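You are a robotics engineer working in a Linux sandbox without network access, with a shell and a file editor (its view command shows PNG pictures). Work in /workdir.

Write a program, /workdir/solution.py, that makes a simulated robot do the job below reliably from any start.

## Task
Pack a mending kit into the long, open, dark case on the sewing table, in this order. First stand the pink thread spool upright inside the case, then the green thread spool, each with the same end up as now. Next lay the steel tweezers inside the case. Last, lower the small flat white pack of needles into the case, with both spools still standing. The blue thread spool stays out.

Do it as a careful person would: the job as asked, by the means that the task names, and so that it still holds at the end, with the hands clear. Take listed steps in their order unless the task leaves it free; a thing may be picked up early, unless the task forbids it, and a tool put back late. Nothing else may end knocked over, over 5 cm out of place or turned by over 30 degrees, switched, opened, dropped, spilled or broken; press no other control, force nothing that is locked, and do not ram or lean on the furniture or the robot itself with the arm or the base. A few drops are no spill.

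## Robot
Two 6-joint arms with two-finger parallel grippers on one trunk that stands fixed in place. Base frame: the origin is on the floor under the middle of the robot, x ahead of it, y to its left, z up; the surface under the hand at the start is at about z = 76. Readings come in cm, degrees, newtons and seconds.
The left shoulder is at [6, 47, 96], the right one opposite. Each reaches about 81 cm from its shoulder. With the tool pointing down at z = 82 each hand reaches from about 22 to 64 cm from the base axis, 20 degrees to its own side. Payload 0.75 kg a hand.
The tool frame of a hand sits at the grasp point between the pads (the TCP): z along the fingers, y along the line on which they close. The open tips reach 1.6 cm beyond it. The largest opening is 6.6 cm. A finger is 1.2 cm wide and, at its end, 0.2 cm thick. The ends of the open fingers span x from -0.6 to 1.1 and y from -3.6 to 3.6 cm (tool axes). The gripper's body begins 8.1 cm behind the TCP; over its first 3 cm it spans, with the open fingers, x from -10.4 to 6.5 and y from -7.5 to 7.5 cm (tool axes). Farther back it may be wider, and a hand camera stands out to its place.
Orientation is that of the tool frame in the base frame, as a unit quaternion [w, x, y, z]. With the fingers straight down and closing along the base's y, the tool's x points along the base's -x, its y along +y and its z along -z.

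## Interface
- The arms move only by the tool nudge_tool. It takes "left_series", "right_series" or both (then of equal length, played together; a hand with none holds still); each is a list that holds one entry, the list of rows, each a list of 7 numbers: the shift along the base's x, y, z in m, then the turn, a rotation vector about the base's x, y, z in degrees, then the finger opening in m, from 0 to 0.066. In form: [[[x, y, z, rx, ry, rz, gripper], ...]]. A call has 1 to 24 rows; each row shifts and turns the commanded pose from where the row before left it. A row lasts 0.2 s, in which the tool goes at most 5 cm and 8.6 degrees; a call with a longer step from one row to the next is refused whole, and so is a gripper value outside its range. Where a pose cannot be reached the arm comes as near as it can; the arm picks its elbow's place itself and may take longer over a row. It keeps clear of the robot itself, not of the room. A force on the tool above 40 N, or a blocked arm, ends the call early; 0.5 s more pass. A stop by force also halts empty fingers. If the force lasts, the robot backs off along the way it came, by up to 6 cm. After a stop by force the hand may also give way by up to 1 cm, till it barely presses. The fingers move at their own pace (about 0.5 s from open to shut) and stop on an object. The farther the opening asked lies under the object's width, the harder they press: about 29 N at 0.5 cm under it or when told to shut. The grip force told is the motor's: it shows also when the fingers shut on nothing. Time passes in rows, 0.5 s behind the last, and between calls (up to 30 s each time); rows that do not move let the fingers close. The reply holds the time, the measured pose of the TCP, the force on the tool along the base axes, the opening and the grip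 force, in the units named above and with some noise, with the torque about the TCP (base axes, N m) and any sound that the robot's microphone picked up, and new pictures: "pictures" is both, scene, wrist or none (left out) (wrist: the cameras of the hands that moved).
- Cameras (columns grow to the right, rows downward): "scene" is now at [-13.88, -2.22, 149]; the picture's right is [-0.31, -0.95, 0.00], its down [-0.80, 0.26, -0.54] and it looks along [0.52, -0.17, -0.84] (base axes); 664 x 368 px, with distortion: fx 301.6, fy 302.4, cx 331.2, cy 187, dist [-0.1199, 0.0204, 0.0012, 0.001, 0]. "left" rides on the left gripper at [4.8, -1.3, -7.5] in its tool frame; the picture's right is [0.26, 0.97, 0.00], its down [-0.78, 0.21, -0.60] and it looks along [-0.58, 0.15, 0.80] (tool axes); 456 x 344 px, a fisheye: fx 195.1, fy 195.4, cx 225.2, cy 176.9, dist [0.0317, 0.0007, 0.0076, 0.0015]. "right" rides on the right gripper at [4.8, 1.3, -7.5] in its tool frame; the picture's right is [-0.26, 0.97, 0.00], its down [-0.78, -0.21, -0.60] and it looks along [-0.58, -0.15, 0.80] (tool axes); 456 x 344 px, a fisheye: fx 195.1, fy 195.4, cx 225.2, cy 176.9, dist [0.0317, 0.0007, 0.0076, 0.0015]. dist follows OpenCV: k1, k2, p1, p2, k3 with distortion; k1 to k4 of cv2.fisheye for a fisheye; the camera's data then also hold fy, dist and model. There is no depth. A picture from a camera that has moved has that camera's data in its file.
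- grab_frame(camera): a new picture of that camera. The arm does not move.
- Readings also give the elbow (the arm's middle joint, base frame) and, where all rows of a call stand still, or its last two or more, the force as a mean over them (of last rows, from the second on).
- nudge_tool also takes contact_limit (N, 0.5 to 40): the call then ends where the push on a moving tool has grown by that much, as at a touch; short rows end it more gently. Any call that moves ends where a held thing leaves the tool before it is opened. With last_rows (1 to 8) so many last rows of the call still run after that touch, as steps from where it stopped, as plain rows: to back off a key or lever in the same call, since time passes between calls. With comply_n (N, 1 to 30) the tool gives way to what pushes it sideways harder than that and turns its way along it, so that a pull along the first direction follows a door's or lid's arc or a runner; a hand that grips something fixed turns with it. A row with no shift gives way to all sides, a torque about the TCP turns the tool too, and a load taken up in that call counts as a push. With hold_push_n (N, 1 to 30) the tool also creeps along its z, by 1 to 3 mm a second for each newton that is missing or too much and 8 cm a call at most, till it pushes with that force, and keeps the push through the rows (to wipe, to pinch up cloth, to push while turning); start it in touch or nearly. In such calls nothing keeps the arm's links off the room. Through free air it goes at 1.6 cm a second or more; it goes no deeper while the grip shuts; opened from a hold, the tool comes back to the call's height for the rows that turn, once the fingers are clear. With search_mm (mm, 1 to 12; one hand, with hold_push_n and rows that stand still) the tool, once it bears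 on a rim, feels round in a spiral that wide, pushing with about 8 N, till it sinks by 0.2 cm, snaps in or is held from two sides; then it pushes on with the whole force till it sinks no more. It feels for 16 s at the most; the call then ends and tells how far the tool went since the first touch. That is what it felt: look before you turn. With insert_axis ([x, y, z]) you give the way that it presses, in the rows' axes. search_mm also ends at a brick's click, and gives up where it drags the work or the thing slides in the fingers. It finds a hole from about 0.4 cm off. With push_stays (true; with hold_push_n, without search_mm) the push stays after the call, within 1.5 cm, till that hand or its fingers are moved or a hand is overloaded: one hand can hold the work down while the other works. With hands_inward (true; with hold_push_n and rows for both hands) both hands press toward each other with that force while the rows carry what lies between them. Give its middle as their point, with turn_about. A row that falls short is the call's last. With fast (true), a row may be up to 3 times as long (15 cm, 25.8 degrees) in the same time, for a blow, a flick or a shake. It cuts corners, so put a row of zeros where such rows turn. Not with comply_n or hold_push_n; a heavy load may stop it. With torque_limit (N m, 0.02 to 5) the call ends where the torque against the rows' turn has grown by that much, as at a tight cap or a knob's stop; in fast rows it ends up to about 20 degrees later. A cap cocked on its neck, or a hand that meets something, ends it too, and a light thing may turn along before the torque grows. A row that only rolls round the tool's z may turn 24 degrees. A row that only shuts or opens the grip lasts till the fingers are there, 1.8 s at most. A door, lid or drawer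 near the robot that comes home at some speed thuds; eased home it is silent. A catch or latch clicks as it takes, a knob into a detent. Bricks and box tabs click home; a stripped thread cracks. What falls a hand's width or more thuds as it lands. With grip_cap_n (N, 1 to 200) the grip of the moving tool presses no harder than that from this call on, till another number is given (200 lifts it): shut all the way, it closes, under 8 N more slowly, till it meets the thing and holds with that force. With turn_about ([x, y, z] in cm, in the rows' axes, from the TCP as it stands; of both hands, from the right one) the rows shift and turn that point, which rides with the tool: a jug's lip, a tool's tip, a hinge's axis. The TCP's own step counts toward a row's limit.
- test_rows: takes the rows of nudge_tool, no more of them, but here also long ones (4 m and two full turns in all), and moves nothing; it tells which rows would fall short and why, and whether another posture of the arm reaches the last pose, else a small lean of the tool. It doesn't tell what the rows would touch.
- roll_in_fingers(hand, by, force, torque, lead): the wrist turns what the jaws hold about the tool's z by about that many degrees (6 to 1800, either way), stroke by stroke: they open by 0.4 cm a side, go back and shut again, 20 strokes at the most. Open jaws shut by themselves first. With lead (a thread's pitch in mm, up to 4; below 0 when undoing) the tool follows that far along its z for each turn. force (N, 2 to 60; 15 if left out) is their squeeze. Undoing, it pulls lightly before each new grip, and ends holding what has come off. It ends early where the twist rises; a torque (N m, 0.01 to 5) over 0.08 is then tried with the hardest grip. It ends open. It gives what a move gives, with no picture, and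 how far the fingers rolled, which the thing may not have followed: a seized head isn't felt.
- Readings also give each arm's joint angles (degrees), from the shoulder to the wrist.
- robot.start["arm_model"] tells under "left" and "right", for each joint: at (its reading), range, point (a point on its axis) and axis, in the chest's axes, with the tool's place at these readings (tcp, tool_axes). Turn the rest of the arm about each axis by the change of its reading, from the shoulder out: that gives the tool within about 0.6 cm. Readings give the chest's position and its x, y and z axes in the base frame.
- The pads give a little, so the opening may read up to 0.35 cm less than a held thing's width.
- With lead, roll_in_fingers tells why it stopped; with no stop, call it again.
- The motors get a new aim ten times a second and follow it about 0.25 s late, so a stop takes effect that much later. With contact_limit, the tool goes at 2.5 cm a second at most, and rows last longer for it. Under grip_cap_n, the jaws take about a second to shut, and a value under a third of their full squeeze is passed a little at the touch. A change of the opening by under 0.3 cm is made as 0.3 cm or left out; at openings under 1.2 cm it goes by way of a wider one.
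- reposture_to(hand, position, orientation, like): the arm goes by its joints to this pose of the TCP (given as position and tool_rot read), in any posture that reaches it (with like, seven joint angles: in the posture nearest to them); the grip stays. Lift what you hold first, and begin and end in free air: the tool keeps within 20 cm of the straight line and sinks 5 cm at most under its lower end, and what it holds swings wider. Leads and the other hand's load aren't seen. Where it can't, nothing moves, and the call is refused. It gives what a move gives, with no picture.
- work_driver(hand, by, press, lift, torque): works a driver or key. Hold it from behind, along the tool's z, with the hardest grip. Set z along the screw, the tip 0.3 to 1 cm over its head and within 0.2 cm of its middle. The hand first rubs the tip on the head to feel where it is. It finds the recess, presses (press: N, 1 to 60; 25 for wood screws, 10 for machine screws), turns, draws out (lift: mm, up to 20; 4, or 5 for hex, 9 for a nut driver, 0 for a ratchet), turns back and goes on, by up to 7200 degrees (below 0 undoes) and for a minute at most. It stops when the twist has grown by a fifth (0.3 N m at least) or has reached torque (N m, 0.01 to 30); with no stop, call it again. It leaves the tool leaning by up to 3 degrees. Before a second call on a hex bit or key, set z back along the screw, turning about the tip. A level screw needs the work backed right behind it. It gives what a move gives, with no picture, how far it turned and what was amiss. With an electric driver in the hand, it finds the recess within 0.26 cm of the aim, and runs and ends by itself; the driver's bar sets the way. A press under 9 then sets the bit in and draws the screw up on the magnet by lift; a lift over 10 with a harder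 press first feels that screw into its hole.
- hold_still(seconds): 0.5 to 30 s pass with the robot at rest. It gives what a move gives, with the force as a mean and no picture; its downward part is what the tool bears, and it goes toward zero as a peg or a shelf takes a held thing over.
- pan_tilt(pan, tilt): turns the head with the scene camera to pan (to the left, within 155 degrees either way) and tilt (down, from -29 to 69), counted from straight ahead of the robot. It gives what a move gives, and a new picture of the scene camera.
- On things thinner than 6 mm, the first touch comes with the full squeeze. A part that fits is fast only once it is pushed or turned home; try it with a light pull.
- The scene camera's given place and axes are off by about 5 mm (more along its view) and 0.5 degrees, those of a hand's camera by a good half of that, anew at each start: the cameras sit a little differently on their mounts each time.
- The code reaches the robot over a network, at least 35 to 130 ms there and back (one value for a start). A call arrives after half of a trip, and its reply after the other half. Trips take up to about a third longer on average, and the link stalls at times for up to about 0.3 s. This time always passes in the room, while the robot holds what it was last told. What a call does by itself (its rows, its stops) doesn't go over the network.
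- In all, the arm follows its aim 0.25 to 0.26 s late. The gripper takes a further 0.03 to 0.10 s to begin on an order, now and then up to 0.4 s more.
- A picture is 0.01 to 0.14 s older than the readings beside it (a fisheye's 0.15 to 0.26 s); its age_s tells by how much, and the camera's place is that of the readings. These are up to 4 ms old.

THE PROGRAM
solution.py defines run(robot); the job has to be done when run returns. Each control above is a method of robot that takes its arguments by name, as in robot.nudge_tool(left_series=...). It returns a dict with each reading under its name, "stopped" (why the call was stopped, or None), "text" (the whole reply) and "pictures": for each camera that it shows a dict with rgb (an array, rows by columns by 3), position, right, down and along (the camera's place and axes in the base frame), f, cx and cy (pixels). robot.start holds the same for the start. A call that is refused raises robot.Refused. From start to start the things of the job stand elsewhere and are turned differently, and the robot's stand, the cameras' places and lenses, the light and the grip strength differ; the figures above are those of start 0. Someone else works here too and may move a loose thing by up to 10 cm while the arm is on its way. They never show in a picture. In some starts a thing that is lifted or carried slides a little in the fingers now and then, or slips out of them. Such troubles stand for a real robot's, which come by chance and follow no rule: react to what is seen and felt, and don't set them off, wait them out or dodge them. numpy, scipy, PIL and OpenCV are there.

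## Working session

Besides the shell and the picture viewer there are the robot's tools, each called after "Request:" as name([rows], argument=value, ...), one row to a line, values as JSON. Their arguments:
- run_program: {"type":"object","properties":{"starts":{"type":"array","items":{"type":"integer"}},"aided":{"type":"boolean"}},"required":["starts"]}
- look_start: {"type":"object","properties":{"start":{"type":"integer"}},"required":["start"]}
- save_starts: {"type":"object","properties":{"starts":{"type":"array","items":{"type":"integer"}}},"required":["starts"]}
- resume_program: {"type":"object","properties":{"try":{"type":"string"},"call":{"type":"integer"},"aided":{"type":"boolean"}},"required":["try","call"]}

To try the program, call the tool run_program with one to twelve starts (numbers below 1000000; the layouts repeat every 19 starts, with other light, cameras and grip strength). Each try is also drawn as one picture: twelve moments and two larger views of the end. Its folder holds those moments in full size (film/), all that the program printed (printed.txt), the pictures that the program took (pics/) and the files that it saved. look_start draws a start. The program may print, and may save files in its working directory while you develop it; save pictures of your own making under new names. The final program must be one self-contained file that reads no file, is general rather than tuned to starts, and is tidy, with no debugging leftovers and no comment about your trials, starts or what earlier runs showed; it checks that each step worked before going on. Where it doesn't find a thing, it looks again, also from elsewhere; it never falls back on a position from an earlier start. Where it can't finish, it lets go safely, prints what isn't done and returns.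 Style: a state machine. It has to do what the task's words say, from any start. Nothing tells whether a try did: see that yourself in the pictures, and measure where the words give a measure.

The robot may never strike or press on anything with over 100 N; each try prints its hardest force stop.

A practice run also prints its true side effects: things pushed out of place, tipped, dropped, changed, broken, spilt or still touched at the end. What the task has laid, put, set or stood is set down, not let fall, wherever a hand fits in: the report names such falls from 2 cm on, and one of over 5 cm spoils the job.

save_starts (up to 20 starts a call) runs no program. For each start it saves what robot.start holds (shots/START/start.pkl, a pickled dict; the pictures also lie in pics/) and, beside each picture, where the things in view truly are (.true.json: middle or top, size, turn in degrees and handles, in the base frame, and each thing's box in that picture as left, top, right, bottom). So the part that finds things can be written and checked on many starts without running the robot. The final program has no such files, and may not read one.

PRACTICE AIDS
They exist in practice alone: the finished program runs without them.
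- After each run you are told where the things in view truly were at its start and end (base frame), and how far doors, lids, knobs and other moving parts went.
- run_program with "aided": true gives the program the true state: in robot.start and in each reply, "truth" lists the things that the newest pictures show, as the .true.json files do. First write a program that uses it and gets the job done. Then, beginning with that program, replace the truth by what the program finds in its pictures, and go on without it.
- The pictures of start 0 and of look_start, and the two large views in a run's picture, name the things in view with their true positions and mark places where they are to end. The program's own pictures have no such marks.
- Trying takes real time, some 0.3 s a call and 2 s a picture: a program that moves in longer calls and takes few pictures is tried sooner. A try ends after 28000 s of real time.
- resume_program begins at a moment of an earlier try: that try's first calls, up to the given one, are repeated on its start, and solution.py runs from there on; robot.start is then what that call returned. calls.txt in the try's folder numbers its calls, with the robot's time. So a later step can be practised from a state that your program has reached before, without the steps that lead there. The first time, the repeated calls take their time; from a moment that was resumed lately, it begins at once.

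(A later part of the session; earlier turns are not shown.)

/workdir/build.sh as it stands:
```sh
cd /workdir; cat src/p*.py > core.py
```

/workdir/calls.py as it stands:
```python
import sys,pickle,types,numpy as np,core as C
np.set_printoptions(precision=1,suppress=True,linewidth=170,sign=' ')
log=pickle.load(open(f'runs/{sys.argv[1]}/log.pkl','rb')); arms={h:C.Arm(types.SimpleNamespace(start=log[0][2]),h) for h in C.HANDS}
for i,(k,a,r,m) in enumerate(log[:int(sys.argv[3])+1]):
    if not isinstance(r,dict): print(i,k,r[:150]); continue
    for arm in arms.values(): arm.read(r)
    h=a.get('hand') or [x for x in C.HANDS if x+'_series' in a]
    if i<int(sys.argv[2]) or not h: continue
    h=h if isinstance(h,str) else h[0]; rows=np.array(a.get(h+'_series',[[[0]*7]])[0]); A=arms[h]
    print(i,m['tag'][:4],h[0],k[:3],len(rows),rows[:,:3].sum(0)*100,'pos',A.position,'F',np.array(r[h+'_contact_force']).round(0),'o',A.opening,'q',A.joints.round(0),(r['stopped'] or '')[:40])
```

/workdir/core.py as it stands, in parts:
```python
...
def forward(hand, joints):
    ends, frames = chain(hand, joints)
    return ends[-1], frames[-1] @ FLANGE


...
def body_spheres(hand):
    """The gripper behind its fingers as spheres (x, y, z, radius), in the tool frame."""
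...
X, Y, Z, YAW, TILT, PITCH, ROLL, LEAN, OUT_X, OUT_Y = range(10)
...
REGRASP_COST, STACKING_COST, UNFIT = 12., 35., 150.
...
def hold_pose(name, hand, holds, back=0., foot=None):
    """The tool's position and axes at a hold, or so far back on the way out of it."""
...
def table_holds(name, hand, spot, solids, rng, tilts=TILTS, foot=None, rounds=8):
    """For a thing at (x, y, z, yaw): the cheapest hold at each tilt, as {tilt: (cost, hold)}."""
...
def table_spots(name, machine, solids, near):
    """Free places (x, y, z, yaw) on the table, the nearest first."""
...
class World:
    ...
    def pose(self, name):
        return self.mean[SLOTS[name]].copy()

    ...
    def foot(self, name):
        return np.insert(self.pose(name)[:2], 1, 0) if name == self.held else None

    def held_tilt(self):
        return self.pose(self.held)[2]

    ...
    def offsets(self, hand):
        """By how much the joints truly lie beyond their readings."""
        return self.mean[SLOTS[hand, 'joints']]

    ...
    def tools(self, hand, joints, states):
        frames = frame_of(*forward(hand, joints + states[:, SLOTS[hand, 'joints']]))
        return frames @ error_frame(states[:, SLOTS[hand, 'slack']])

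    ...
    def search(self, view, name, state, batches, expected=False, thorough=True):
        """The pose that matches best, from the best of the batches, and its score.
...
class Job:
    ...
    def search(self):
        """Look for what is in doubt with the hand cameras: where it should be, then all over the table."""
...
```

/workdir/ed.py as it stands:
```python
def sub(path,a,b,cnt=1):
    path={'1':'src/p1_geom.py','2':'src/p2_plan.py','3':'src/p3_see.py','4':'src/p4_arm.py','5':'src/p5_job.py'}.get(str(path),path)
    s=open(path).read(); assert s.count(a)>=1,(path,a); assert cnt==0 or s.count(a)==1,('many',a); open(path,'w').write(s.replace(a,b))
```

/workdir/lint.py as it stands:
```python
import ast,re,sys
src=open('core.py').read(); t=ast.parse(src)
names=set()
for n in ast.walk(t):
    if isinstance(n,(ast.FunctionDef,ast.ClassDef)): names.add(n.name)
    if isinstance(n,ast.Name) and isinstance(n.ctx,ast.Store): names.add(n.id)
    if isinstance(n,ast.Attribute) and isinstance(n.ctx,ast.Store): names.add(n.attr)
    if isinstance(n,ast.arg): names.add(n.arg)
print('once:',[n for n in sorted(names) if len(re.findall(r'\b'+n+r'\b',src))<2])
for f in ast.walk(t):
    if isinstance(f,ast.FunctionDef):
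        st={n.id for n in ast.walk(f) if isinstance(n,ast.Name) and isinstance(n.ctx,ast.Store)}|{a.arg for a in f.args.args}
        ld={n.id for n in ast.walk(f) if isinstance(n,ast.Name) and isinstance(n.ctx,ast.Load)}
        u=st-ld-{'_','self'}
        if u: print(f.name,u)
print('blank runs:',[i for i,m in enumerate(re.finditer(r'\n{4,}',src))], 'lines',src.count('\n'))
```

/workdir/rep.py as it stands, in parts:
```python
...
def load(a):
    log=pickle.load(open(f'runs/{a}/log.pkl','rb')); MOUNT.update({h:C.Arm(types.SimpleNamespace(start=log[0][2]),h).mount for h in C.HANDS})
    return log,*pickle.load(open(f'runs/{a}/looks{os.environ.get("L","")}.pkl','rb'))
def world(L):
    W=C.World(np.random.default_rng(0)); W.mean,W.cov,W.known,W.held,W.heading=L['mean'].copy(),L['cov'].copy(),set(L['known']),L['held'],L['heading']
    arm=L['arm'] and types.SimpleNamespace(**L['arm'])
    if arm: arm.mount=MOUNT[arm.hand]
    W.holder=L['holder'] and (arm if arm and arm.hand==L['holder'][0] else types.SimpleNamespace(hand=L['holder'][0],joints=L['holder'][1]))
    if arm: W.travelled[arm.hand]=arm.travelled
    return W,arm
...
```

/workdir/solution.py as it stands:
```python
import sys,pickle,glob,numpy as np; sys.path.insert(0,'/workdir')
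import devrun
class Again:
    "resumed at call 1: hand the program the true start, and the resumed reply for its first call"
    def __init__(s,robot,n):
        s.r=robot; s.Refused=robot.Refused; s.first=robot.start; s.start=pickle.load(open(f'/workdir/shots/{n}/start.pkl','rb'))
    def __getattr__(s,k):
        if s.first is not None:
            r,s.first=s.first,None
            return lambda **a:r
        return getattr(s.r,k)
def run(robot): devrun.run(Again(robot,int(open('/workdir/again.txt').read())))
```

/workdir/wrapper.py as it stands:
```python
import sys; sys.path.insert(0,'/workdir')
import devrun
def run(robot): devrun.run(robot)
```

```bash
cd /workdir && python - <<'EOF'
import numpy as np,core as C
np.set_printoptions(precision=1,suppress=True,linewidth=200)
print(C.TILTS)
s=C.body_spheres('left')
for n in ('pink','tweezers'):
    o=[]
    for t in C.TILTS:
        p,a=C.hold_pose(n,'left',np.array([50,40,76,180,t,0,0,0,0,0.]))
        o.append(((s[:,:3]@a.T+p)[:,2]-s[:,3]).min()-76.5)
    print(n,np.array(o))
EOF
grep -h "plan" <(for r in runs/0{13,14,16,17,25}_*; do python rep.py $(basename $r) 2>/dev/null; done) | python -c "
import sys,re,collections
c=collections.Counter()
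for l in sys.stdin:
    m=re.search(r' plan (\w+) \w+ pick \[(.*?)\]',l)
    if m: c[(m.group(1) in ('pink','green'),int(float(m.group(2).split()[4])))]+=1
print(sorted(c.items()))"
```

```text
[-55. -50. -45. -40. -35. -30. -25. -20. -15. -10.  -5.   0.   5.  10.  15.  20.  25.  30.  35.  40.  45.  50.  55.  60.  65.]
pink [-0.4  1.   2.4  3.8  5.1  6.5  7.8  9.   9.5  9.9 10.2 10.3  9.7  9.1  8.5  7.8  7.   6.2  5.4  4.6  3.7  2.9  2.   1.2  0.3]
tweezers [-2.3 -0.8  0.6  2.1  3.5  4.8  6.1  7.3  7.8  8.1  8.4  8.5  8.   7.4  6.8  6.1  5.3  4.6  3.7  2.9  2.   1.1  0.2 -0.7 -1.6]
[((False, -30), 1), ((False, -25), 5), ((False, -20), 5), ((False, -15), 11), ((False, -10), 14), ((False, -5), 13), ((False, 0), 14), ((False, 5), 3), ((False, 10), 7), ((False, 15), 4), ((False, 20), 3), ((False, 25), 4), ((True, -45), 1), ((True, -40), 1), ((True, -30), 9), ((True, -25), 36), ((True, -20), 15), ((True, -15), 10), ((True, -10), 8), ((True, -5), 3), ((True, 0), 1), ((True, 5), 1), ((True, 10), 4), ((True, 15), 4), ((True, 20), 1), ((True, 30), 1)]
```

```bash
cd /workdir && python - <<'EOF'
from ed import sub
sub(5,'''        """A hold that puts the held thing on the table, as near as may be."""
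        solids, tilts = self.world.solids(), np.array([self.world.held_tilt()])
        for spot in table_spots(self.name, self.world.pose('machine'), solids, self.arm.position):
            found = table_holds(self.name, self.arm.hand, spot, solids, self.rng, tilts, self.world.foot(self.name), 0)
            for cost, hold in found.values():
                if cost < REGRASP_COST:
                    return hold
''','''        """A hold that puts the held thing on the table, as near as may be: a little aslant if the grip is very flat."""
        solids, tilt = self.world.solids(), self.world.held_tilt()
        tilts = np.clip([tilt], -45, 50)
        for spot in table_spots(self.name, self.world.pose('machine'), solids, self.arm.position):
            found = table_holds(self.name, self.arm.hand, spot, solids, self.rng, tilts, self.world.foot(self.name), 0)
            for cost, hold in found.values():
                if cost < REGRASP_COST:
                    hold[[TILT, PITCH]] = tilt, hold[TILT] - tilt
                    return hold
''')
sub(5,"0.1 * is_flat * in_case, 2, 0, is_flat, is_flat, 0, 0, 0]","0.1 * is_flat * in_case, 2, 0, 1.5, is_flat, 0, 0, 0]")
EOF
sh build.sh; python lint.py; awk 'length>120' core.py; cp wrapper.py solution.py
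```

```text
once: []
blank runs: [] lines 1853
```

Request:
run_program(starts=[154,132,142,143,138,141], aided=true)

```text
start 154: the program ran to its end; ended at 321 s after 134 calls; force stops 0; side effects: none; picture: runs/030_start154/film.png
truly, at the start (base frame, cm): thread spool middle [53.6, 74.8, 78.1], turned 49.0 degrees; thread spool middle [68.4, 33.7, 78.1], turned -97.0 degrees; tweezers middle [44.5, 56.9, 76.4], turned -29.0 degrees; black case of eyelet boxes middle [73.3, 60.5, 80.3], turned -32.0 degrees; sealed pack of machine needles middle [59.6, 47.9, 76.4], turned -105.0 degrees
truly, at the end (base frame, cm): thread spool middle [67.7, 66.9, 78.5], turned -77.0 degrees; eyelet case top [73.3, 60.5, 76.4], turned -32.0 degrees; thread spool middle [64.9, 65.0, 78.5], turned -23.0 degrees; tweezers middle [72.9, 62.7, 76.8], turned -20.0 degrees; black case of eyelet boxes middle [73.3, 60.5, 80.3], turned -32.0 degrees; sealed pack of machine needles middle [70.7, 61.8, 77.4], turned -35.0 degrees; reverse lever middle [35.6, 77.7, 89.2], turned to -0.0 degrees (shut 0.0, open 22.0); handwheel middle [50.0, 74.5, 93.5], turned to 0.0 degrees (shut 0.0, open 360.0); winder latch middle [35.0, 89.9, 100.3], turned to 0.0 degrees (shut 0.0, open 48.0); stitch length dial middle [29.8, 84.7, 89.2], turned to 90.0 degrees (shut 0.0, open 180.0)
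truly, parts that move: reverse lever turns from 0 (shut) to 22 (open) degrees: -0 at the start, -0 to -0 on the way, -0 at the end; tack key slides from 0 (shut) to 3 (open) mm: -0 at the start, -0 to -0 on the way, -0 at the end; handwheel turns from 0 (shut) to 360 (open) degrees: 0 at the start, 0 to 0 on the way, 0 at the end; seam key slides from 0 (shut) to 3 (open) mm: -0 at the start, -0 to -0 on the way, -0 at the end; stitch length dial turns from 0 (shut) to 180 (open) degrees: 90 at the start, 90 to 90 on the way, 90 at the end; winder latch turns from 0 (shut) to 48 (open) degrees: 0 at the start, 0 to 0 on the way, 0 at the end; lamp key slides from 0 (shut) to 3 (open) mm: -0 at the start, -0 to -0 on the way, -0 at the end; main switch turns from 0 (shut) to 180 (open) degrees: 180 at the start, 180 to 180 on the way, 180 at the end
The kit is packed.

start 132: the program ran to its end; ended at 278 s after 128 calls; force stops 0; side effects: none; picture: runs/030_start132/film.png
truly, at the start (base frame, cm): thread spool middle [46.7, 18.9, 78.1], turned 9.0 degrees; thread spool middle [34.0, -17.9, 78.1], turned -24.0 degrees; tweezers middle [33.2, 19.2, 76.4], turned -106.0 degrees; black case of eyelet boxes middle [52.7, -4.4, 80.3], turned 110.0 degrees; sealed pack of machine needles middle [33.8, -0.4, 76.4], turned 50.0 degrees; handwheel middle [53.0, 22.3, 93.5], turned to 0.0 degrees (shut 0.0, open 360.0); lamp key middle [55.6, 29.8, 102.5], slid to -0.0 (shut 0.0, open 0.3); reverse lever middle [45.1, 34.7, 89.2], turned to -0.0 degrees (shut 0.0, open 22.0); tack key middle [55.6, 33.7, 102.5], slid to -0.0 (shut 0.0, open 0.3); seam key middle [55.6, 37.5, 102.5], slid to -0.0 (shut 0.0, open 0.3); winder latch middle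 [53.3, 43.8, 100.3], turned to 0.0 degrees (shut 0.0, open 48.0); stitch length dial middle [45.9, 43.8, 89.2], turned to 90.0 degrees (shut 0.0, open 180.0); thread spool middle [59.9, -28.0, 78.1], turned -90.0 degrees; winder spindle middle [55.0, 47.5, 99.6], turned to 0.0 degrees (shut 0.0, open 360.0); table drawer middle [48.6, -11.0, 66.3], slid to 0.0 (shut 0.0, open 25.0)
truly, at the end (base frame, cm): thread spool middle [51.0, 4.9, 78.5], turned 13.0 degrees; eyelet case top [52.7, -4.4, 76.4], turned 110.0 degrees; thread spool middle [54.9, -3.8, 78.5], turned 135.0 degrees; tweezers middle [50.4, -0.5, 76.8], turned -70.0 degrees; black case of eyelet boxes middle [52.7, -4.4, 80.3], turned 110.0 degrees; sealed pack of machine needles middle [56.4, -12.2, 76.8], turned 110.0 degrees; winder latch middle [53.3, 43.8, 100.3], turned to 0.0 degrees (shut 0.0, open 48.0); stitch length dial middle [45.9, 43.8, 89.2], turned to 90.0 degrees (shut 0.0, open 180.0); winder spindle middle [55.0, 47.5, 99.6], turned to 0.0 degrees (shut 0.0, open 360.0); foot pressure screw middle [54.8, 66.3, 101.9], turned to 135.0 degrees (shut 0.0, open 270.0); seam key middle [55.6, 37.5, 102.5], slid to -0.0 (shut 0.0, open 0.3); reverse lever middle [45.1, 34.7, 89.2], turned to -0.0 degrees (shut 0.0, open 22.0); tack key middle [55.6, 33.7, 102.5], slid to -0.0 (shut 0.0, open 0.3); lamp key middle [55.6, 29.8, 102.5], slid to -0.0 (shut 0.0, open 0.3)
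truly, parts that move: handwheel turns from 0 (shut) to 360 (open) degrees: 0 at the start, 0 to 0 on the way, 0 at the end; lamp key slides from 0 (shut) to 3 (open) mm: -0 at the start, -0 to -0 on the way, -0 at the end; reverse lever turns from 0 (shut) to 22 (open) degrees: -0 at the start, -0 to -0 on the way, -0 at the end; tack key slides from 0 (shut) to 3 (open) mm: -0 at the start, -0 to -0 on the way, -0 at the end; seam key slides from 0 (shut) to 3 (open) mm: -0 at the start, -0 to -0 on the way, -0 at the end; winder latch turns from 0 (shut) to 48 (open) degrees: 0 at the start, 0 to 0 on the way, 0 at the end; stitch length dial turns from 0 (shut) to 180 (open) degrees: 90 at the start, 90 to 90 on the way, 90 at the end; winder spindle turns from 0 (shut) to 360 (open) degrees: 0 at the start, 0 to 0 on the way, 0 at the end
Setback: the tweezers must have been moved
The kit is packed.

start 142: the program ran to its end; ended at 323 s after 138 calls; force stops 0; side effects: none; picture: runs/030_start142/film.png
truly, at the start (base frame, cm): thread spool middle [54.7, 23.2, 78.1], turned 35.0 degrees; thread spool middle [43.2, -6.6, 78.1], turned -18.0 degrees; tweezers middle [31.3, 18.6, 76.4], turned 112.0 degrees; black case of eyelet boxes middle [56.1, 0.2, 80.3], turned -98.0 degrees; sealed pack of machine needles middle [37.8, -14.7, 76.4], turned -39.0 degrees; handwheel middle [48.0, 27.3, 93.5], turned to 0.0 degrees (shut 0.0, open 360.0); lamp key middle [50.6, 34.8, 102.5], slid to -0.0 (shut 0.0, open 0.3); reverse lever middle [40.1, 39.7, 89.2], turned to -0.0 degrees (shut 0.0, open 22.0); tack key middle [50.6, 38.6, 102.5], slid to -0.0 (shut 0.0, open 0.3); winder latch middle [48.3, 48.8, 100.3], turned to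 0.0 degrees (shut 0.0, open 48.0); stitch length dial middle [40.9, 48.8, 89.2], turned to 90.0 degrees (shut 0.0, open 180.0); main switch middle [64.5, 22.0, 82.6], turned to 180.0 degrees (shut 0.0, open 180.0); table drawer middle [43.6, -6.0, 66.3], slid to 0.0 (shut 0.0, open 25.0)
truly, at the end (base frame, cm): thread spool middle [58.4, 9.2, 78.5], turned -40.0 degrees; eyelet case top [55.9, 0.1, 76.4], turned -98.0 degrees; thread spool middle [56.9, 4.5, 78.5], turned 33.0 degrees; black case of eyelet boxes middle [55.9, 0.1, 80.3], turned -98.0 degrees; sealed pack of machine needles middle [56.6, -1.2, 76.8], turned 90.0 degrees; winder latch middle [48.3, 48.8, 100.3], turned to 0.0 degrees (shut 0.0, open 48.0); winder spindle middle [50.0, 52.5, 99.6], turned to 0.0 degrees (shut 0.0, open 360.0); seam key middle [50.6, 42.5, 102.5], slid to -0.0 (shut 0.0, open 0.3); stitch length dial middle [40.9, 48.8, 89.2], turned to 90.0 degrees (shut 0.0, open 180.0); tack key middle [50.6, 38.6, 102.5], slid to -0.0 (shut 0.0, open 0.3); reverse lever middle [40.1, 39.7, 89.2], turned to -0.0 degrees (shut 0.0, open 22.0); lamp key middle [50.6, 34.8, 102.5], slid to -0.0 (shut 0.0, open 0.3); foot pressure screw middle [49.8, 71.3, 101.9], turned to 135.0 degrees (shut 0.0, open 270.0); handwheel middle [48.0, 27.3, 93.5], turned to 0.0 degrees (shut 0.0, open 360.0)
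truly, parts that move: handwheel turns from 0 (shut) to 360 (open) degrees: 0 at the start, 0 to 0 on the way, 0 at the end; lamp key slides from 0 (shut) to 3 (open) mm: -0 at the start, -0 to -0 on the way, -0 at the end; reverse lever turns from 0 (shut) to 22 (open) degrees: -0 at the start, -0 to -0 on the way, -0 at the end; tack key slides from 0 (shut) to 3 (open) mm: -0 at the start, -0 to -0 on the way, -0 at the end; winder latch turns from 0 (shut) to 48 (open) degrees: 0 at the start, 0 to 0 on the way, 0 at the end; stitch length dial turns from 0 (shut) to 180 (open) degrees: 90 at the start, 90 to 90 on the way, 90 at the end; main switch turns from 0 (shut) to 180 (open) degrees: 180 at the start, 180 to 180 on the way, 180 at the end; table drawer slides from 0 (shut) to 250 (open) mm: 0 at the start, 0 to 0 on the way, 0 at the end
The kit is packed.

start 143: the program ran to its end; ended at 244 s after 112 calls; force stops 0; side effects: none; picture: runs/030_start143/film.png
truly, at the start (base frame, cm): thread spool middle [41.3, 6.6, 78.1], turned -25.0 degrees; thread spool middle [37.2, -25.6, 78.1], turned -146.0 degrees; tweezers middle [30.0, 0.9, 76.4], turned -120.0 degrees; black case of eyelet boxes middle [52.8, -0.9, 80.3], turned -85.0 degrees; sealed pack of machine needles middle [29.7, -24.9, 76.4], turned -164.0 degrees; handwheel middle [48.0, 17.3, 93.5], turned to 0.0 degrees (shut 0.0, open 360.0); lamp key middle [50.6, 24.8, 102.5], slid to -0.0 (shut 0.0, open 0.3); reverse lever middle [40.1, 29.7, 89.2], turned to -0.0 degrees (shut 0.0, open 22.0); tack key middle [50.6, 28.6, 102.5], slid to -0.0 (shut 0.0, open 0.3); seam key middle [50.6, 32.5, 102.5], slid to -0.0 (shut 0.0, open 0.3); winder latch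 middle [48.3, 38.8, 100.3], turned to 0.0 degrees (shut 0.0, open 48.0); stitch length dial middle [40.9, 38.8, 89.2], turned to 90.0 degrees (shut 0.0, open 180.0); winder spindle middle [50.0, 42.5, 99.6], turned to 0.0 degrees (shut 0.0, open 360.0); main switch middle [64.5, 12.0, 82.6], turned to 180.0 degrees (shut 0.0, open 180.0)
truly, at the end (base frame, cm): thread spool middle [54.9, 3.2, 78.5], turned -78.0 degrees; eyelet case top [52.8, -0.9, 76.4], turned -85.0 degrees; thread spool middle [55.1, -3.7, 78.5], turned 26.0 degrees; tweezers middle [52.0, 7.0, 76.8], turned -84.0 degrees; black case of eyelet boxes middle [52.8, -0.9, 80.3], turned -85.0 degrees; sealed pack of machine needles middle [54.0, -10.5, 76.8], turned -84.0 degrees; pre-tension nut middle [41.3, 57.5, 98.0], turned to 135.0 degrees (shut 0.0, open 270.0); foot pressure screw middle [49.8, 61.3, 101.9], turned to 135.0 degrees (shut 0.0, open 270.0); winder latch middle [48.3, 38.8, 100.3], turned to 0.0 degrees (shut 0.0, open 48.0); winder spindle middle [50.0, 42.5, 99.6], turned to 0.0 degrees (shut 0.0, open 360.0); tension nut middle [42.1, 57.6, 87.7], turned to 135.0 degrees (shut 0.0, open 270.0); stitch length dial middle [40.9, 38.8, 89.2], turned to 90.0 degrees (shut 0.0, open 180.0); seam key middle [50.6, 32.5, 102.5], slid to -0.0 (shut 0.0, open 0.3); tack key middle [50.6, 28.6, 102.5], slid to -0.0 (shut 0.0, open 0.3); reverse lever middle [40.1, 29.7, 89.2], turned to -0.0 degrees (shut 0.0, open 22.0); lamp key middle [50.6, 24.8, 102.5], slid to -0.0 (shut 0.0, open 0.3)
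truly, parts that move: handwheel turns from 0 (shut) to 360 (open) degrees: 0 at the start, 0 to 0 on the way, 0 at the end; lamp key slides from 0 (shut) to 3 (open) mm: -0 at the start, -0 to -0 on the way, -0 at the end; reverse lever turns from 0 (shut) to 22 (open) degrees: -0 at the start, -0 to -0 on the way, -0 at the end; tack key slides from 0 (shut) to 3 (open) mm: -0 at the start, -0 to -0 on the way, -0 at the end; seam key slides from 0 (shut) to 3 (open) mm: -0 at the start, -0 to -0 on the way, -0 at the end; winder latch turns from 0 (shut) to 48 (open) degrees: 0 at the start, 0 to 0 on the way, 0 at the end; stitch length dial turns from 0 (shut) to 180 (open) degrees: 90 at the start, 90 to 90 on the way, 90 at the end; winder spindle turns from 0 (shut) to 360 (open) degrees: 0 at the start, 0 to 0 on the way, 0 at the end
The kit is packed.

start 138: the program ran to its end; ended at 334 s after 138 calls; force stops 0; side effects: none; picture: runs/030_start138/film.png
truly, at the start (base frame, cm): thread spool middle [47.9, 23.0, 78.1], turned -164.0 degrees; thread spool middle [42.5, -12.8, 78.1], turned 162.0 degrees; tweezers middle [33.0, 18.5, 76.4], turned 6.0 degrees; black case of eyelet boxes middle [53.2, 0.0, 80.3], turned -90.0 degrees; sealed pack of machine needles middle [42.7, 5.1, 76.4], turned -129.0 degrees; handwheel middle [48.0, 27.3, 93.5], turned to 0.0 degrees (shut 0.0, open 360.0); reverse lever middle [40.1, 39.7, 89.2], turned to -0.0 degrees (shut 0.0, open 22.0); tack key middle [50.6, 38.6, 102.5], slid to -0.0 (shut 0.0, open 0.3); thread spool middle [57.2, -23.0, 78.1], turned -90.0 degrees; stitch length dial middle [40.9, 48.8, 89.2], turned to 90.0 degrees (shut 0.0, open 180.0); winder latch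 middle [48.3, 48.8, 100.3], turned to 0.0 degrees (shut 0.0, open 48.0); table drawer middle [43.6, -6.0, 66.3], slid to 0.0 (shut 0.0, open 25.0); main switch middle [64.5, 22.0, 82.6], turned to 180.0 degrees (shut 0.0, open 180.0); winder spindle middle [50.0, 52.5, 99.6], turned to 0.0 degrees (shut 0.0, open 360.0); switch box plug middle [73.7, -16.0, 84.0], turned -90.0 degrees; switch box cord middle [69.2, -1.3, 76.7]
truly, at the end (base frame, cm): thread spool middle [55.7, 3.8, 78.5], turned 99.0 degrees; eyelet case top [53.2, 0.0, 76.4], turned -90.0 degrees; thread spool middle [55.4, -4.5, 78.5], turned -148.0 degrees; tweezers middle [52.7, -8.3, 76.8], turned -88.0 degrees; black case of eyelet boxes middle [53.2, 0.0, 80.3], turned -90.0 degrees; sealed pack of machine needles middle [53.8, 10.1, 76.8], turned -89.0 degrees; winder latch middle [48.3, 48.8, 100.3], turned to 0.0 degrees (shut 0.0, open 48.0); winder spindle middle [50.0, 52.5, 99.6], turned to 0.0 degrees (shut 0.0, open 360.0); seam key middle [50.6, 42.5, 102.5], slid to -0.0 (shut 0.0, open 0.3); stitch length dial middle [40.9, 48.8, 89.2], turned to 90.0 degrees (shut 0.0, open 180.0); tack key middle [50.6, 38.6, 102.5], slid to -0.0 (shut 0.0, open 0.3); reverse lever middle [40.1, 39.7, 89.2], turned to -0.0 degrees (shut 0.0, open 22.0); lamp key middle [50.6, 34.8, 102.5], slid to -0.0 (shut 0.0, open 0.3); foot pressure screw middle [49.8, 71.3, 101.9], turned to 135.0 degrees (shut 0.0, open 270.0); handwheel middle [48.0, 27.3, 93.5], turned to 0.0 degrees (shut 0.0, open 360.0)
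truly, parts that move: handwheel turns from 0 (shut) to 360 (open) degrees: 0 at the start, 0 to 0 on the way, 0 at the end; reverse lever turns from 0 (shut) to 22 (open) degrees: -0 at the start, -0 to -0 on the way, -0 at the end; tack key slides from 0 (shut) to 3 (open) mm: -0 at the start, -0 to -0 on the way, -0 at the end; stitch length dial turns from 0 (shut) to 180 (open) degrees: 90 at the start, 90 to 90 on the way, 90 at the end; winder latch turns from 0 (shut) to 48 (open) degrees: 0 at the start, 0 to 0 on the way, 0 at the end; table drawer slides from 0 (shut) to 250 (open) mm: 0 at the start, 0 to 0 on the way, 0 at the end; main switch turns from 0 (shut) to 180 (open) degrees: 180 at the start, 180 to 180 on the way, 180 at the end; winder spindle turns from 0 (shut) to 360 (open) degrees: 0 at the start, 0 to 0 on the way, 0 at the end
The kit is packed.

start 141: the program ran to its end; ended at 632 s after 247 calls; force stops 0; side effects: needle pack was dropped, not set down; picture: runs/030_start141/film.png
truly, at the start (base frame, cm): thread spool middle [36.5, 13.0, 78.1], turned -161.0 degrees; thread spool middle [30.4, -10.8, 78.1], turned 107.0 degrees; tweezers middle [38.6, 25.4, 76.4], turned -79.0 degrees; black case of eyelet boxes middle [54.2, 1.3, 80.3], turned -86.0 degrees; sealed pack of machine needles middle [28.9, 5.3, 76.4], turned -177.0 degrees; handwheel middle [48.0, 27.3, 93.5], turned to 0.0 degrees (shut 0.0, open 360.0); lamp key middle [50.6, 34.8, 102.5], slid to -0.0 (shut 0.0, open 0.3); tack key middle [50.6, 38.6, 102.5], slid to -0.0 (shut 0.0, open 0.3); reverse lever middle [40.1, 39.7, 89.2], turned to -0.0 degrees (shut 0.0, open 22.0); seam key middle [50.6, 42.5, 102.5], slid to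 -0.0 (shut 0.0, open 0.3); thread spool middle [55.9, -23.0, 78.1], turned -90.0 degrees; winder latch middle [48.3, 48.8, 100.3], turned to 0.0 degrees (shut 0.0, open 48.0); table drawer middle [43.6, -6.0, 66.3], slid to 0.0 (shut 0.0, open 25.0); stitch length dial middle [40.9, 48.8, 89.2], turned to 90.0 degrees (shut 0.0, open 180.0); winder spindle middle [50.0, 52.5, 99.6], turned to 0.0 degrees (shut 0.0, open 360.0); main switch middle [64.5, 22.0, 82.6], turned to 180.0 degrees (shut 0.0, open 180.0)
truly, at the end (base frame, cm): thread spool middle [57.0, -4.8, 78.5], turned 134.0 degrees; thread spool middle [55.9, 6.9, 78.5], turned -170.0 degrees; black case of eyelet boxes middle [54.2, 1.3, 80.3], turned -85.0 degrees; sealed pack of machine needles middle [28.9, 5.3, 76.4], turned -177.0 degrees; winder latch middle [48.3, 48.8, 100.3], turned to 0.0 degrees (shut 0.0, open 48.0); pre-tension nut middle [41.3, 67.5, 98.0], turned to 135.0 degrees (shut 0.0, open 270.0); winder spindle middle [50.0, 52.5, 99.6], turned to 0.0 degrees (shut 0.0, open 360.0); seam key middle [50.6, 42.5, 102.5], slid to -0.0 (shut 0.0, open 0.3); stitch length dial middle [40.9, 48.8, 89.2], turned to 90.0 degrees (shut 0.0, open 180.0); tack key middle [50.6, 38.6, 102.5], slid to -0.0 (shut 0.0, open 0.3); reverse lever middle [40.1, 39.7, 89.2], turned to -0.0 degrees (shut 0.0, open 22.0); lamp key middle [50.6, 34.8, 102.5], slid to -0.0 (shut 0.0, open 0.3); foot pressure screw middle [49.8, 71.3, 101.9], turned to 135.0 degrees (shut 0.0, open 270.0); handwheel middle [48.0, 27.3, 93.5], turned to 0.0 degrees (shut 0.0, open 360.0)
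truly, parts that move: handwheel turns from 0 (shut) to 360 (open) degrees: 0 at the start, 0 to 0 on the way, 0 at the end; lamp key slides from 0 (shut) to 3 (open) mm: -0 at the start, -0 to -0 on the way, -0 at the end; tack key slides from 0 (shut) to 3 (open) mm: -0 at the start, -0 to -0 on the way, -0 at the end; reverse lever turns from 0 (shut) to 22 (open) degrees: -0 at the start, -0 to -0 on the way, -0 at the end; seam key slides from 0 (shut) to 3 (open) mm: -0 at the start, -0 to -0 on the way, -0 at the end; winder latch turns from 0 (shut) to 48 (open) degrees: 0 at the start, 0 to 0 on the way, 0 at the end; table drawer slides from 0 (shut) to 250 (open) mm: 0 at the start, 0 to 0 on the way, 0 at the end; stitch length dial turns from 0 (shut) to 180 (open) degrees: 90 at the start, 90 to 90 on the way, 90 at the end
Setback: the fingers do not hold the needle pack
Setback: the fingers do not hold the needle pack
Setback: the fingers do not hold the needle pack
Setback: the fingers do not hold the needle pack
Setback: the fingers do not hold the needle pack
Setback: the fingers do not hold the needle pack
Setback: the fingers do not hold the needle pack
Setback: the fingers do not hold the needle pack
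Setback: the fingers do not hold the needle pack
Not packed, or not seen to be: needle pack
```

```bash
cd /workdir; python rep.py 030_start141 | cut -c1-230 | sed -n '/plan pack/,$p' | head -50
```

```text
 88 plan pack left pick [ 28.2   5.7  76.  273.4 -25.    0.    0.    0.    0.    0. ] place [ 54.8  -0.3  76.6 179.4 -25.    6.9  18.7   0.    0.    0. ] 1s
 91 #20 appr l |pac 100% 1.00 (-0.7 0.4 0)
 93 #21 desc l |pac 100% 0.85/0.85 (-0.8 0.4 0)
 97 SETBACK in grasp the fingers do not hold the needle pack
102 #22 insp l |cas 17% 0.36 (-0.6 0.4 -1) |pac 100% 1.00 (-0.8 0.4 1)
102 plan pack left pick [ 28.1   5.7  76.  273.5 -25.    0.    0.    0.    0.    0. ] place [ 54.9  -0.3  76.5 179.  -25.    7.4  18.9   0.    0.    0. ] 2s
105 #23 appr l |pac 100% 1.00 (-0.8 0.4 1)
107 #24 desc l |pac 100% 0.77/0.78 (-0.8 0.4 1)
111 SETBACK in grasp the fingers do not hold the needle pack
116 #25 surv s |cas 100% 1.00 (-0.4 0.4 -1) |gre 100% 0.89 (-0.5 0.4) |blu 100% 0.93 |pin 95% 0.98 (-0.6 0.4) |pac 100% 1.00 (-0.6 0.4 1)
118 #26 sear l |cas 46% 0.68 (-0.5 0.4 -1) |blu 88% 0.46/0.46 X
120 #27 sear l |pac 100% 1.00 (-0.6 0.3 1)
120 plan pack left pick [ 28.3   5.6  76.  273.6 -25.    0.    0.    0.    0.    0. ] place [ 54.9  -0.2  76.5 179.  -25.    7.1  18.9   0.    0.    0. ] 2s
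124 #28 appr l |pac 100% 1.00 (-0.7 0.3 1)
126 #29 desc l |pac 100% 0.70/0.54 (-0.7 0.3 1)
130 SETBACK in grasp the fingers do not hold the needle pack
135 #30 surv s |cas 100% 1.00 (-0.4 0.4 -1) |gre 95% 0.89 (-0.3 0.9) |blu 100% 0.93 |pin 96% 0.95 (-0.5 0.4) |pac 100% 1.00 (-0.6 0.4 1)
137 #31 sear l |cas 44% 0.68 (-0.6 0.4 -1) |blu 83% 0.46/0.49 X
139 #32 sear l |pac 100% 0.67/0.68 (-0.7 0.3 1)
139 plan pack left pick [ 28.2   5.6  76.  274.  -25.    0.    0.    0.    0.    0. ] place [ 54.9  -0.2  76.4 178.7 -25.    6.9  18.6   0.    0.    0. ] 2s
142 #33 appr l |pac 100% 1.00 (-0.7 0.4 1)
144 #34 desc l |pac 100% 0.86 (-0.7 0.4 1)
148 SETBACK in grasp the fingers do not hold the needle pack
153 #35 surv s |cas 100% 1.00 (-0.5 0.4 -1) |gre 100% 0.88 (-0.4 1.0) |blu 100% 0.93 |pin 96% 0.95 (-0.5 0.4) |pac 100% 1.00 (-0.7 0.4 1)
155 #36 sear l |cas 44% 0.69 (-0.6 0.4 -0) |blu 83% 0.44/0.44 X
157 #37 sear l |pac 100% 0.95 (-0.7 0.3 1)
157 plan pack left pick [ 28.2   5.6  76.  274.  -25.    0.    0.    0.    0.    0. ] place [ 54.9  -0.2  76.4 179.1 -25.    7.   18.7   0.    0.    0. ] 2s
161 #38 appr l |pac 100% 1.00 (-0.7 0.4 1)
163 #39 desc l |pac 100% 0.79/0.80 (-0.7 0.4 1)
167 SETBACK in grasp the fingers do not hold the needle pack
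172 #40 surv s |cas 100% 1.00 (-0.4 0.4 -1) |gre 100% 0.87 (-0.3 1.0) |blu 100% 0.93 |pin 96% 0.94 (-0.5 0.4) |pac 100% 1.00 (-0.7 0.4 1)
175 #41 sear l |cas 46% 0.69 (-0.5 0.5 0) |blu 83% 0.33/0.40 X
177 #42 sear l |pac 95% 0.97 (-0.7 0.4 1)
177 plan pack left pick [ 28.2   5.7  76.  274.  -25.    0.    0.    0.    0.    0. ] place [ 54.9  -0.1  76.4 179.4 -25.    7.2  18.2   0.    0.    0. ] 2s
180 #43 appr l |pac 100% 1.00 (-0.7 0.4 1)
182 #44 desc l |pac 100% 0.74/0.59 (-0.7 0.4 1)
186 SETBACK in grasp the fingers do not hold the needle pack
191 #45 surv s |cas 100% 1.00 (-0.4 0.5 -0) |gre 100% 0.88 (-0.3 1.0) |blu 100% 0.93 |pin 96% 0.94 (-0.5 0.5) |pac 100% 1.00 (-0.7 0.4 1)
193 #46 sear l |cas 46% 0.69 (-0.6 0.4 -0)
195 #47 sear l |pac 100% 0.89 (-0.7 0.3 1)
195 plan pack left pick [ 28.2   5.6  76.  274.  -25.    0.    0.    0.    0.    0. ] place [ 54.9  -0.1  76.4 181.2 -25.    7.1  18.2   0.    0.    0. ] 2s
198 #48 appr l |pac 100% 1.00 (-0.7 0.4 1)
200 #49 desc l |pac 100% 0.84/0.85 (-0.7 0.4 1)
205 SETBACK in grasp the fingers do not hold the needle pack
210 #50 surv s |cas 100% 1.00 (-0.4 0.4 -1) |gre 100% 0.88 (-0.3 1.0) |blu 100% 0.93 |pin 96% 0.95 (-0.5 0.4) |pac 100% 1.00 (-0.7 0.4 1)
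212 #51 sear l |cas 44% 0.66 (-0.6 0.5 -1) |blu 83% 0.44/0.48 X
214 #52 sear l |pac 100% 0.74/0.75 (-0.7 0.4 1)
214 plan pack left pick [ 28.2   5.7  76.  274.2 -25.    0.    0.    0.    0.    0. ] place [ 54.9  -0.2  76.4 180.7 -25.    6.7  18.3   0.    0.    0. ] 2s
217 #53 appr l |pac 100% 1.00 (-0.7 0.4 1)
219 #54 desc l |pac 100% 0.86 (-0.7 0.4 1)
```

View /workdir/runs/030_start141/film.png

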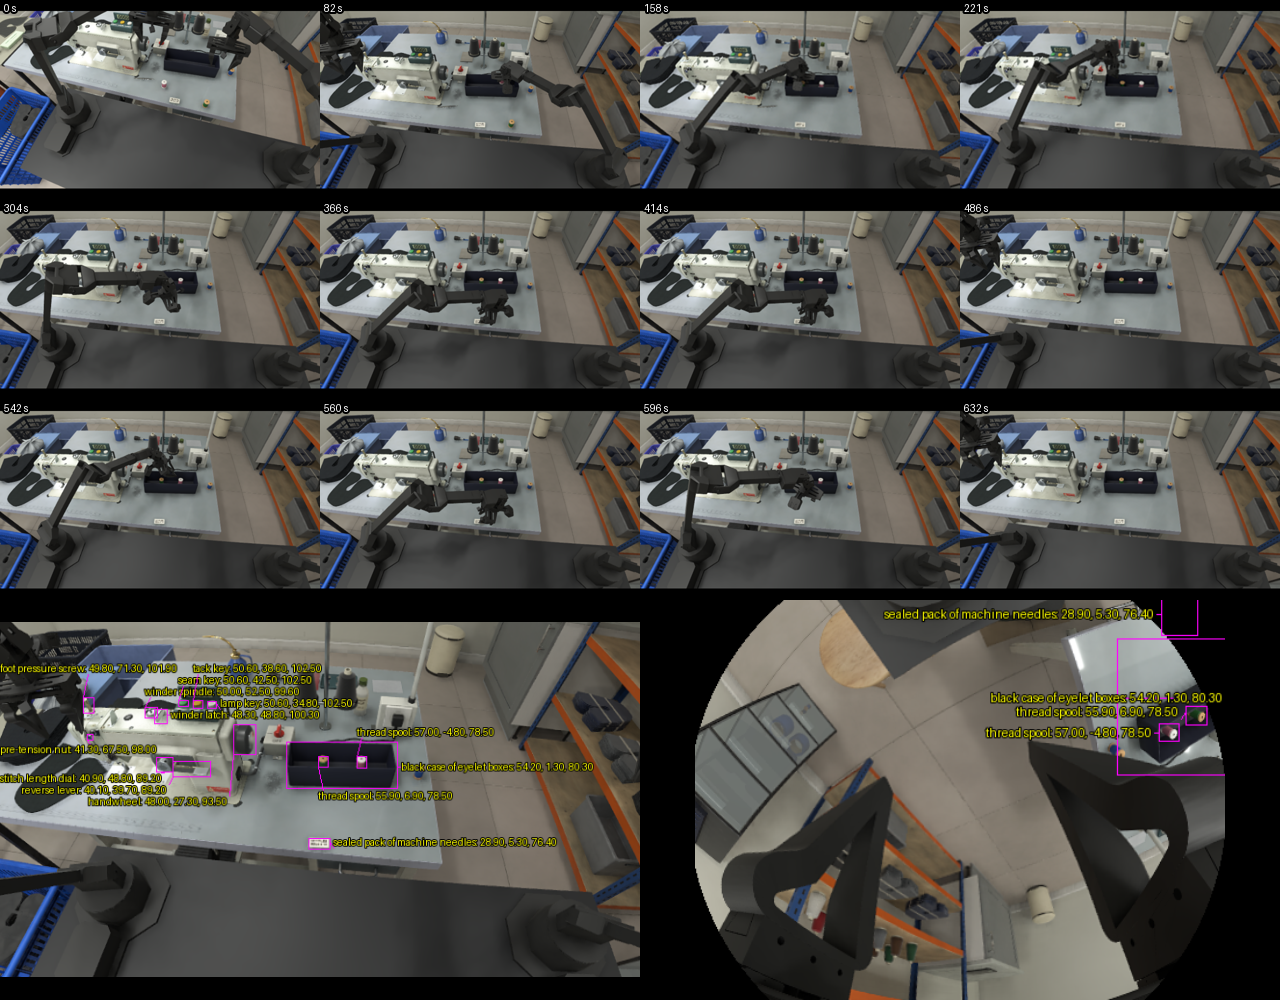

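```bash
cd /workdir && python calls.py 030_start141 88 112 | cut -c1-200; python - <<'EOF'
import rep,core as C,numpy as np
np.set_printoptions(precision=2,suppress=True,linewidth=170)
log,notes,looks=rep.load('030_start141')
for j in (1,4,9,14,15,19,20,21,22,24,29,54):
    L=looks[j]; W,arm=rep.world(L)
    o=f"{j} {L['tag']} {L['hand']} scene {W.mean[C.SLOTS['scene']]} Ljoints {W.offsets('left')} mount {W.mean[C.SLOTS['left','mount']]}"
    if arm:
        T=W.tools(arm.hand,arm.joints,W.mean[None])[0]; p,a=C.forward(arm.hand,arm.joints); o+=f" est-read {T[:3,3]-p} slack {W.mean[C.SLOTS[arm.hand,'slack']]}"
    print(o)
EOF
```

```text
88 sear l nud 1 [ 0.  0.  0.] pos [ 43.4   4.3  90.4] F [ 17. -18.  -1.] o 6.59 q [-48.  43. -36.  -1.  77. -10.] 
89 appr l nud 3 [ 0.  0.  0.] pos [ 43.4   4.4  90.4] F [ 12. -12.  -2.] o 4.86 q [-48.  43. -36.  -1.  77. -10.] 
90 appr l nud 10 [-15.2  -0.9  -5. ] pos [ 28.3   3.5  87.7] F [-10.  24.  -2.] o 4.86 q [-66.  48. -38.   7. 100.  23.] 
91 appr l nud 1 [ 0.  0.  0.] pos [ 28.3   3.5  87.7] F [-10.  23.  -2.] o 4.86 q [-66.  48. -38.   7. 100.  23.] 
92 desc l nud 7 [-0.2  0.2 -7.8] pos [ 28.1   3.6  80.2] F [-0. -1.  6.] o 4.86 q [-66.  53. -33.   7.  90.  22.] 
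93 desc l nud 1 [ 0.  0.  0.] pos [ 28.1   3.6  80.2] F [-1. -0.  4.] o 4.86 q [-66.  53. -33.   7.  90.  22.] 
94 gras l nud 3 [ 0.  -0.  -1.6] pos [ 28.1   3.7  78.5] F [-3.  9.  4.] o 4.86 q [-66.  55. -33.   7.  89.  21.] 
95 gras l nud 3 [ 0.  -0.  -1.6] pos [ 28.1   3.5  77.2] F [-1.  1.  9.] o 4.86 q [-66.  56. -33.   7.  87.  20.] 
96 gras l nud 2 [ 0.   0.1 -0.2] pos [ 28.1   3.5  77.2] F [ 2. -4. 11.] o 4.83 q [-66.  56. -33.   7.  87.  20.] 
97 gras l nud 3 [ 0.  0.  0.] pos [ 28.1   3.5  77.2] F [-9. 17. 10.] o 4.64 q [-66.  56. -33.   8.  87.  20.] 
98 reco l nud 3 [ 0.  0.  0.] pos [ 28.    3.5  77.2] F [ 0. -7. 13.] o 4.83 q [-66.  56. -32.   7.  87.  20.] 
99 reco l nud 5 [ 0.3 -0.5  3.3] pos [ 28.    3.8  77.8] F [ 2. -4. -8.] o 4.86 q [-66.  55. -32.   7.  88.  21.] 
100 reco l nud 8 [ 0.   0.2  9.4] pos [ 28.3   3.5  87.2] F [-2.  3. -7.] o 4.86 q [-66.  48. -37.   7. 100.  23.] 
101 insp l nud 3 [ 0.  0.  0.] pos [ 28.3   3.5  87.4] F [  8. -17.  -3.] o 6.56 q [-66.  48. -37.   7. 100.  23.] 
102 insp l nud 1 [ 0.  0.  0.] pos [ 28.3   3.5  87.4] F [  7. -16.  -4.] o 6.56 q [-66.  48. -37.   7. 100.  23.] 
103 appr l nud 3 [ 0.  0.  0.] pos [ 28.3   3.5  87.5] F [-1.  2. -6.] o 4.86 q [-66.  48. -37.   7. 100.  23.] 
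104 appr l nud 2 [-0.3  0.2 -0.5] pos [ 28.1   3.7  87.4] F [ 2. -4. -4.] o 4.86 q [-66.  48. -37.   8. 100.  23.] 
105 appr l nud 1 [ 0.  0.  0.] pos [ 28.1   3.7  87.4] F [ 3. -6. -3.] o 4.86 q [-66.  48. -37.   8. 100.  23.] 
106 desc l nud 7 [-0.1  0.  -8.7] pos [ 28.1   3.5  80.3] F [ 1. -1.  5.] o 4.86 q [-66.  53. -33.   7.  91.  21.] 
107 desc l nud 1 [ 0.  0.  0.] pos [ 28.1   3.5  80.3] F [ 0.  0.  4.] o 4.86 q [-66.  53. -33.   7.  91.  21.] 
108 gras l nud 3 [ 0.2  0.1 -1.8] pos [ 28.    3.6  78.5] F [ 1. -4.  4.] o 4.86 q [-66.  54. -32.   7.  88.  21.] 
109 gras l nud 3 [ 0.2 -0.2 -1.5] pos [ 28.1   3.8  77.2] F [-10.  20.  10.] o 4.83 q [-66.  56. -32.   7.  87.  21.] 
110 gras l nud 2 [ 0.  -0.1 -0.2] pos [ 28.1   3.7  77.2] F [-6.  9. 14.] o 4.8 q [-66.  56. -33.   7.  88.  20.] 
111 gras l nud 3 [ 0.  0.  0.] pos [ 28.1   3.7  77.2] F [-4.  4. 16.] o 4.64 q [-66.  56. -33.   7.  87.  20.] 
112 reco l nud 3 [ 0.  0.  0.] pos [ 28.1   3.6  77.2] F [-14.  26.  14.] o 4.86 q [-66.  57. -33.   7.  88.  20.] 
1 survey None scene [ 0.04  0.04 -0.13  0.29 -0.33  0.3 ] Ljoints [ 0.  0.  0.  0.  0.  0.] mount [ 0.  0.  0.  0.  0.  0.]
4 approach right scene [ 0.13  0.24 -0.59  0.07 -0.27  0.1 ] Ljoints [ 0.07 -0.49 -0.2   2.47  2.23 -1.8 ] mount [-0.3  -0.07 -0.19 -0.03 -0.14  0.19] est-read [ 0.75 -0.64 -0.21] slack [ 0.03  0.05  0.03 -0.07 -0.22  0.06]
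9 approach left scene [ 0.08  0.5  -1.   -0.1  -0.09  0.28] Ljoints [ 0.13 -0.55 -0.03  1.76  2.55 -1.59] mount [-0.28 -0.07 -0.22 -0.13 -0.23  0.14] est-read [ 0.18  1.04  0.28] slack [-0.07  0.03 -0.05 -0.01 -0.15 -0.12]
14 approach left scene [ 0.08  0.57 -1.14 -0.16 -0.18  0.09] Ljoints [ 0.03 -0.32  0.11  1.61  2.72 -1.76] mount [-0.43 -0.1  -0.27 -0.21 -0.03 -0.06] est-read [-0.21  1.1   0.28] slack [ 0.    0.06  0.13  0.05 -0.07  0.02]
15 descend left scene [ 0.09  0.56 -1.12 -0.16 -0.17  0.1 ] Ljoints [ 0.04 -0.27  0.06  1.6   2.69 -1.75] mount [-0.43 -0.13 -0.2  -0.22 -0.02 -0.05] est-read [-0.2   1.06  0.25] slack [ 0.01  0.06  0.18  0.03 -0.05  0.  ]
19 search left scene [ 0.08  0.59 -1.16 -0.18 -0.2   0.05] Ljoints [ 0.06 -0.3   0.09  1.55  2.75 -1.82] mount [-0.44 -0.11 -0.27 -0.23 -0.   -0.05] est-read [-0.3  1.   0.2] slack [ 0.02 -0.14 -0.03 -0.06 -0.03 -0.04]
20 approach left scene [ 0.08  0.59 -1.16 -0.18 -0.2   0.05] Ljoints [ 0.08 -0.29  0.07  1.49  2.77 -1.78] mount [-0.44 -0.11 -0.28 -0.24 -0.01 -0.05] est-read [ 0.04  1.01  0.67] slack [ 0.   -0.1  -0.02  0.03 -0.04  0.04]
21 descend left scene [ 0.08  0.59 -1.17 -0.18 -0.2   0.05] Ljoints [ 0.09 -0.3   0.08  1.47  2.8  -1.76] mount [-0.43 -0.1  -0.29 -0.23 -0.02 -0.06] est-read [ 0.07  1.01  0.73] slack [ 0.04 -0.11 -0.06  0.14 -0.01  0.09]
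22 inspect left scene [ 0.08  0.59 -1.17 -0.18 -0.2   0.05] Ljoints [ 0.1  -0.29  0.06  1.46  2.81 -1.76] mount [-0.43 -0.1  -0.3  -0.24 -0.03 -0.06] est-read [ 0.03  1.03  0.72] slack [ 0.03 -0.1  -0.06  0.12 -0.04  0.03]
24 descend left scene [ 0.08  0.59 -1.17 -0.18 -0.21  0.04] Ljoints [ 0.1  -0.3   0.08  1.44  2.8  -1.77] mount [-0.43 -0.09 -0.32 -0.24 -0.04 -0.07] est-read [ 0.05  1.02  0.75] slack [ 0.06 -0.13 -0.08  0.17 -0.01  0.04]
29 descend left scene [ 0.12  0.84 -1.26 -0.05 -0.22  0.  ] Ljoints [ 0.16 -0.32  0.1   1.37  2.84 -1.69] mount [-0.43 -0.1  -0.31 -0.28 -0.04 -0.07] est-read [ 0.17  1.03  0.71] slack [ 0.01 -0.03 -0.04  0.06 -0.11  0.08]
54 descend left scene [ 0.25  1.26 -1.26  0.19 -0.31  0.01] Ljoints [ 0.19 -0.3   0.13  1.31  2.97 -1.94] mount [-0.43 -0.07 -0.37 -0.26 -0.08 -0.1 ] est-read [ 0.14  1.08  0.68] slack [-0.01 -0.04 -0.03  0.04  0.04  0.09]
```

```bash
cd /workdir && python rep.py show 3 030_start141:20,21,22,24,29,54; python rep.py 030_start141 0 88 | cut -c1-200
```

```text
  5 #0 surv s
  6 #1 surv s |cas n1.00 (1.3 0.8 -0) |gre n0.96 (0.8 0.8) |blu n0.95 |pin n1.00 (1.0 0.8) |pac n1.00 (1.0 0.8 1) |twe n0.79 X
  0 #2 surv r
  0 #3 surv l
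  6 plan pink right pick [ 37.1  13.9  76.  255.  -30.    0.    0.    0.    0.    0. ] place [ 58.2  -4.2  76.4 189.5 -30.    0.    0.    0.    0.    0. ] 34s
 10 #4 appr r |pin 100% 1.00 (0.2 0.4)
 12 #5 desc r |pin 100% 1.00 (0.1 0.3)
 17 opening 2.27
 20 #6 carr r |pin 100% 1.00 HELD[ -0.7   2.8 -29.4] d[-0.2  0.1  0. ] t5/4
 24 #7 lowe r |pin 100% 1.00 HELD[ -0.7   2.8 -29.5] d[-0.3  0.1  0.1] t3/3
 24 place [ 56.6  -4.9  76.4 189.1 -29.5   3.    0.    0.    0.    0. ]
 33 #8 insp r |pin 100% 1.00 (-0.4 0.0)
 35 plan green left pick [ 30.  -10.5  76.   90.  -20.    0.    0.    0.    0.    0. ] place [ 55.7   6.   76.4 170.7 -20.    0.    0.    0.    0.    0. ] 6s
 39 #9 appr l |gre 100% 1.00 (-0.5 0.2)
 41 #10 desc l |gre 100% 1.00 (-0.5 0.2)
 46 opening 2.08
 49 #11 carr l |gre 100% 0.99 HELD[ -0.    2.3 -16.8] d[-0.6  0.5  0.4] t7/9
 52 #12 lowe l |gre 100% 1.00 HELD[  0.1   2.2 -15.9] d[-0.4  0.4  0.5] t1/2
 52 place [ 55.2   7.3  76.4 174.4 -15.9   0.1   0.    0.    0.    0. ]
 61 #13 insp l |gre 100% 1.00 (-0.5 0.4) |pin 100% 1.00 (-0.5 0.3)
 61 plan tweezers left pick [ 38.   25.9  76.  281.4 -15.    0.    0.4   1.3  -0.3  -0.2] place [ 52.4  10.   76.4  93.9 -15.    4.    1.2   0.    0.    0. ] 13s
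 64 #14 appr l |twe 100% 0.91 (-0.6 0.4 0)
 66 #15 desc l |twe 100% 0.93 (-0.6 0.3 0)
 71 opening 0.8
 74 #16 carr l
 77 #17 lowe l
 77 place [ 52.3  10.   76.4  94.1 -14.7   4.2   0.9   0.    0.    0. ]
 86 #18 insp l |gre 100% 1.00 (-0.6 0.4) |twe 100% 1.00 (-0.5 0.3 0)
 88 #19 sear l |pin 100% 0.98 (-0.6 0.3)
 88 plan pack left pick [ 28.2   5.7  76.  273.4 -25.    0.    0.    0.    0.    0. ] place [ 54.8  -0.3  76.6 179.4 -25.    6.9  18.7   0.    0.    0. ] 1s
```

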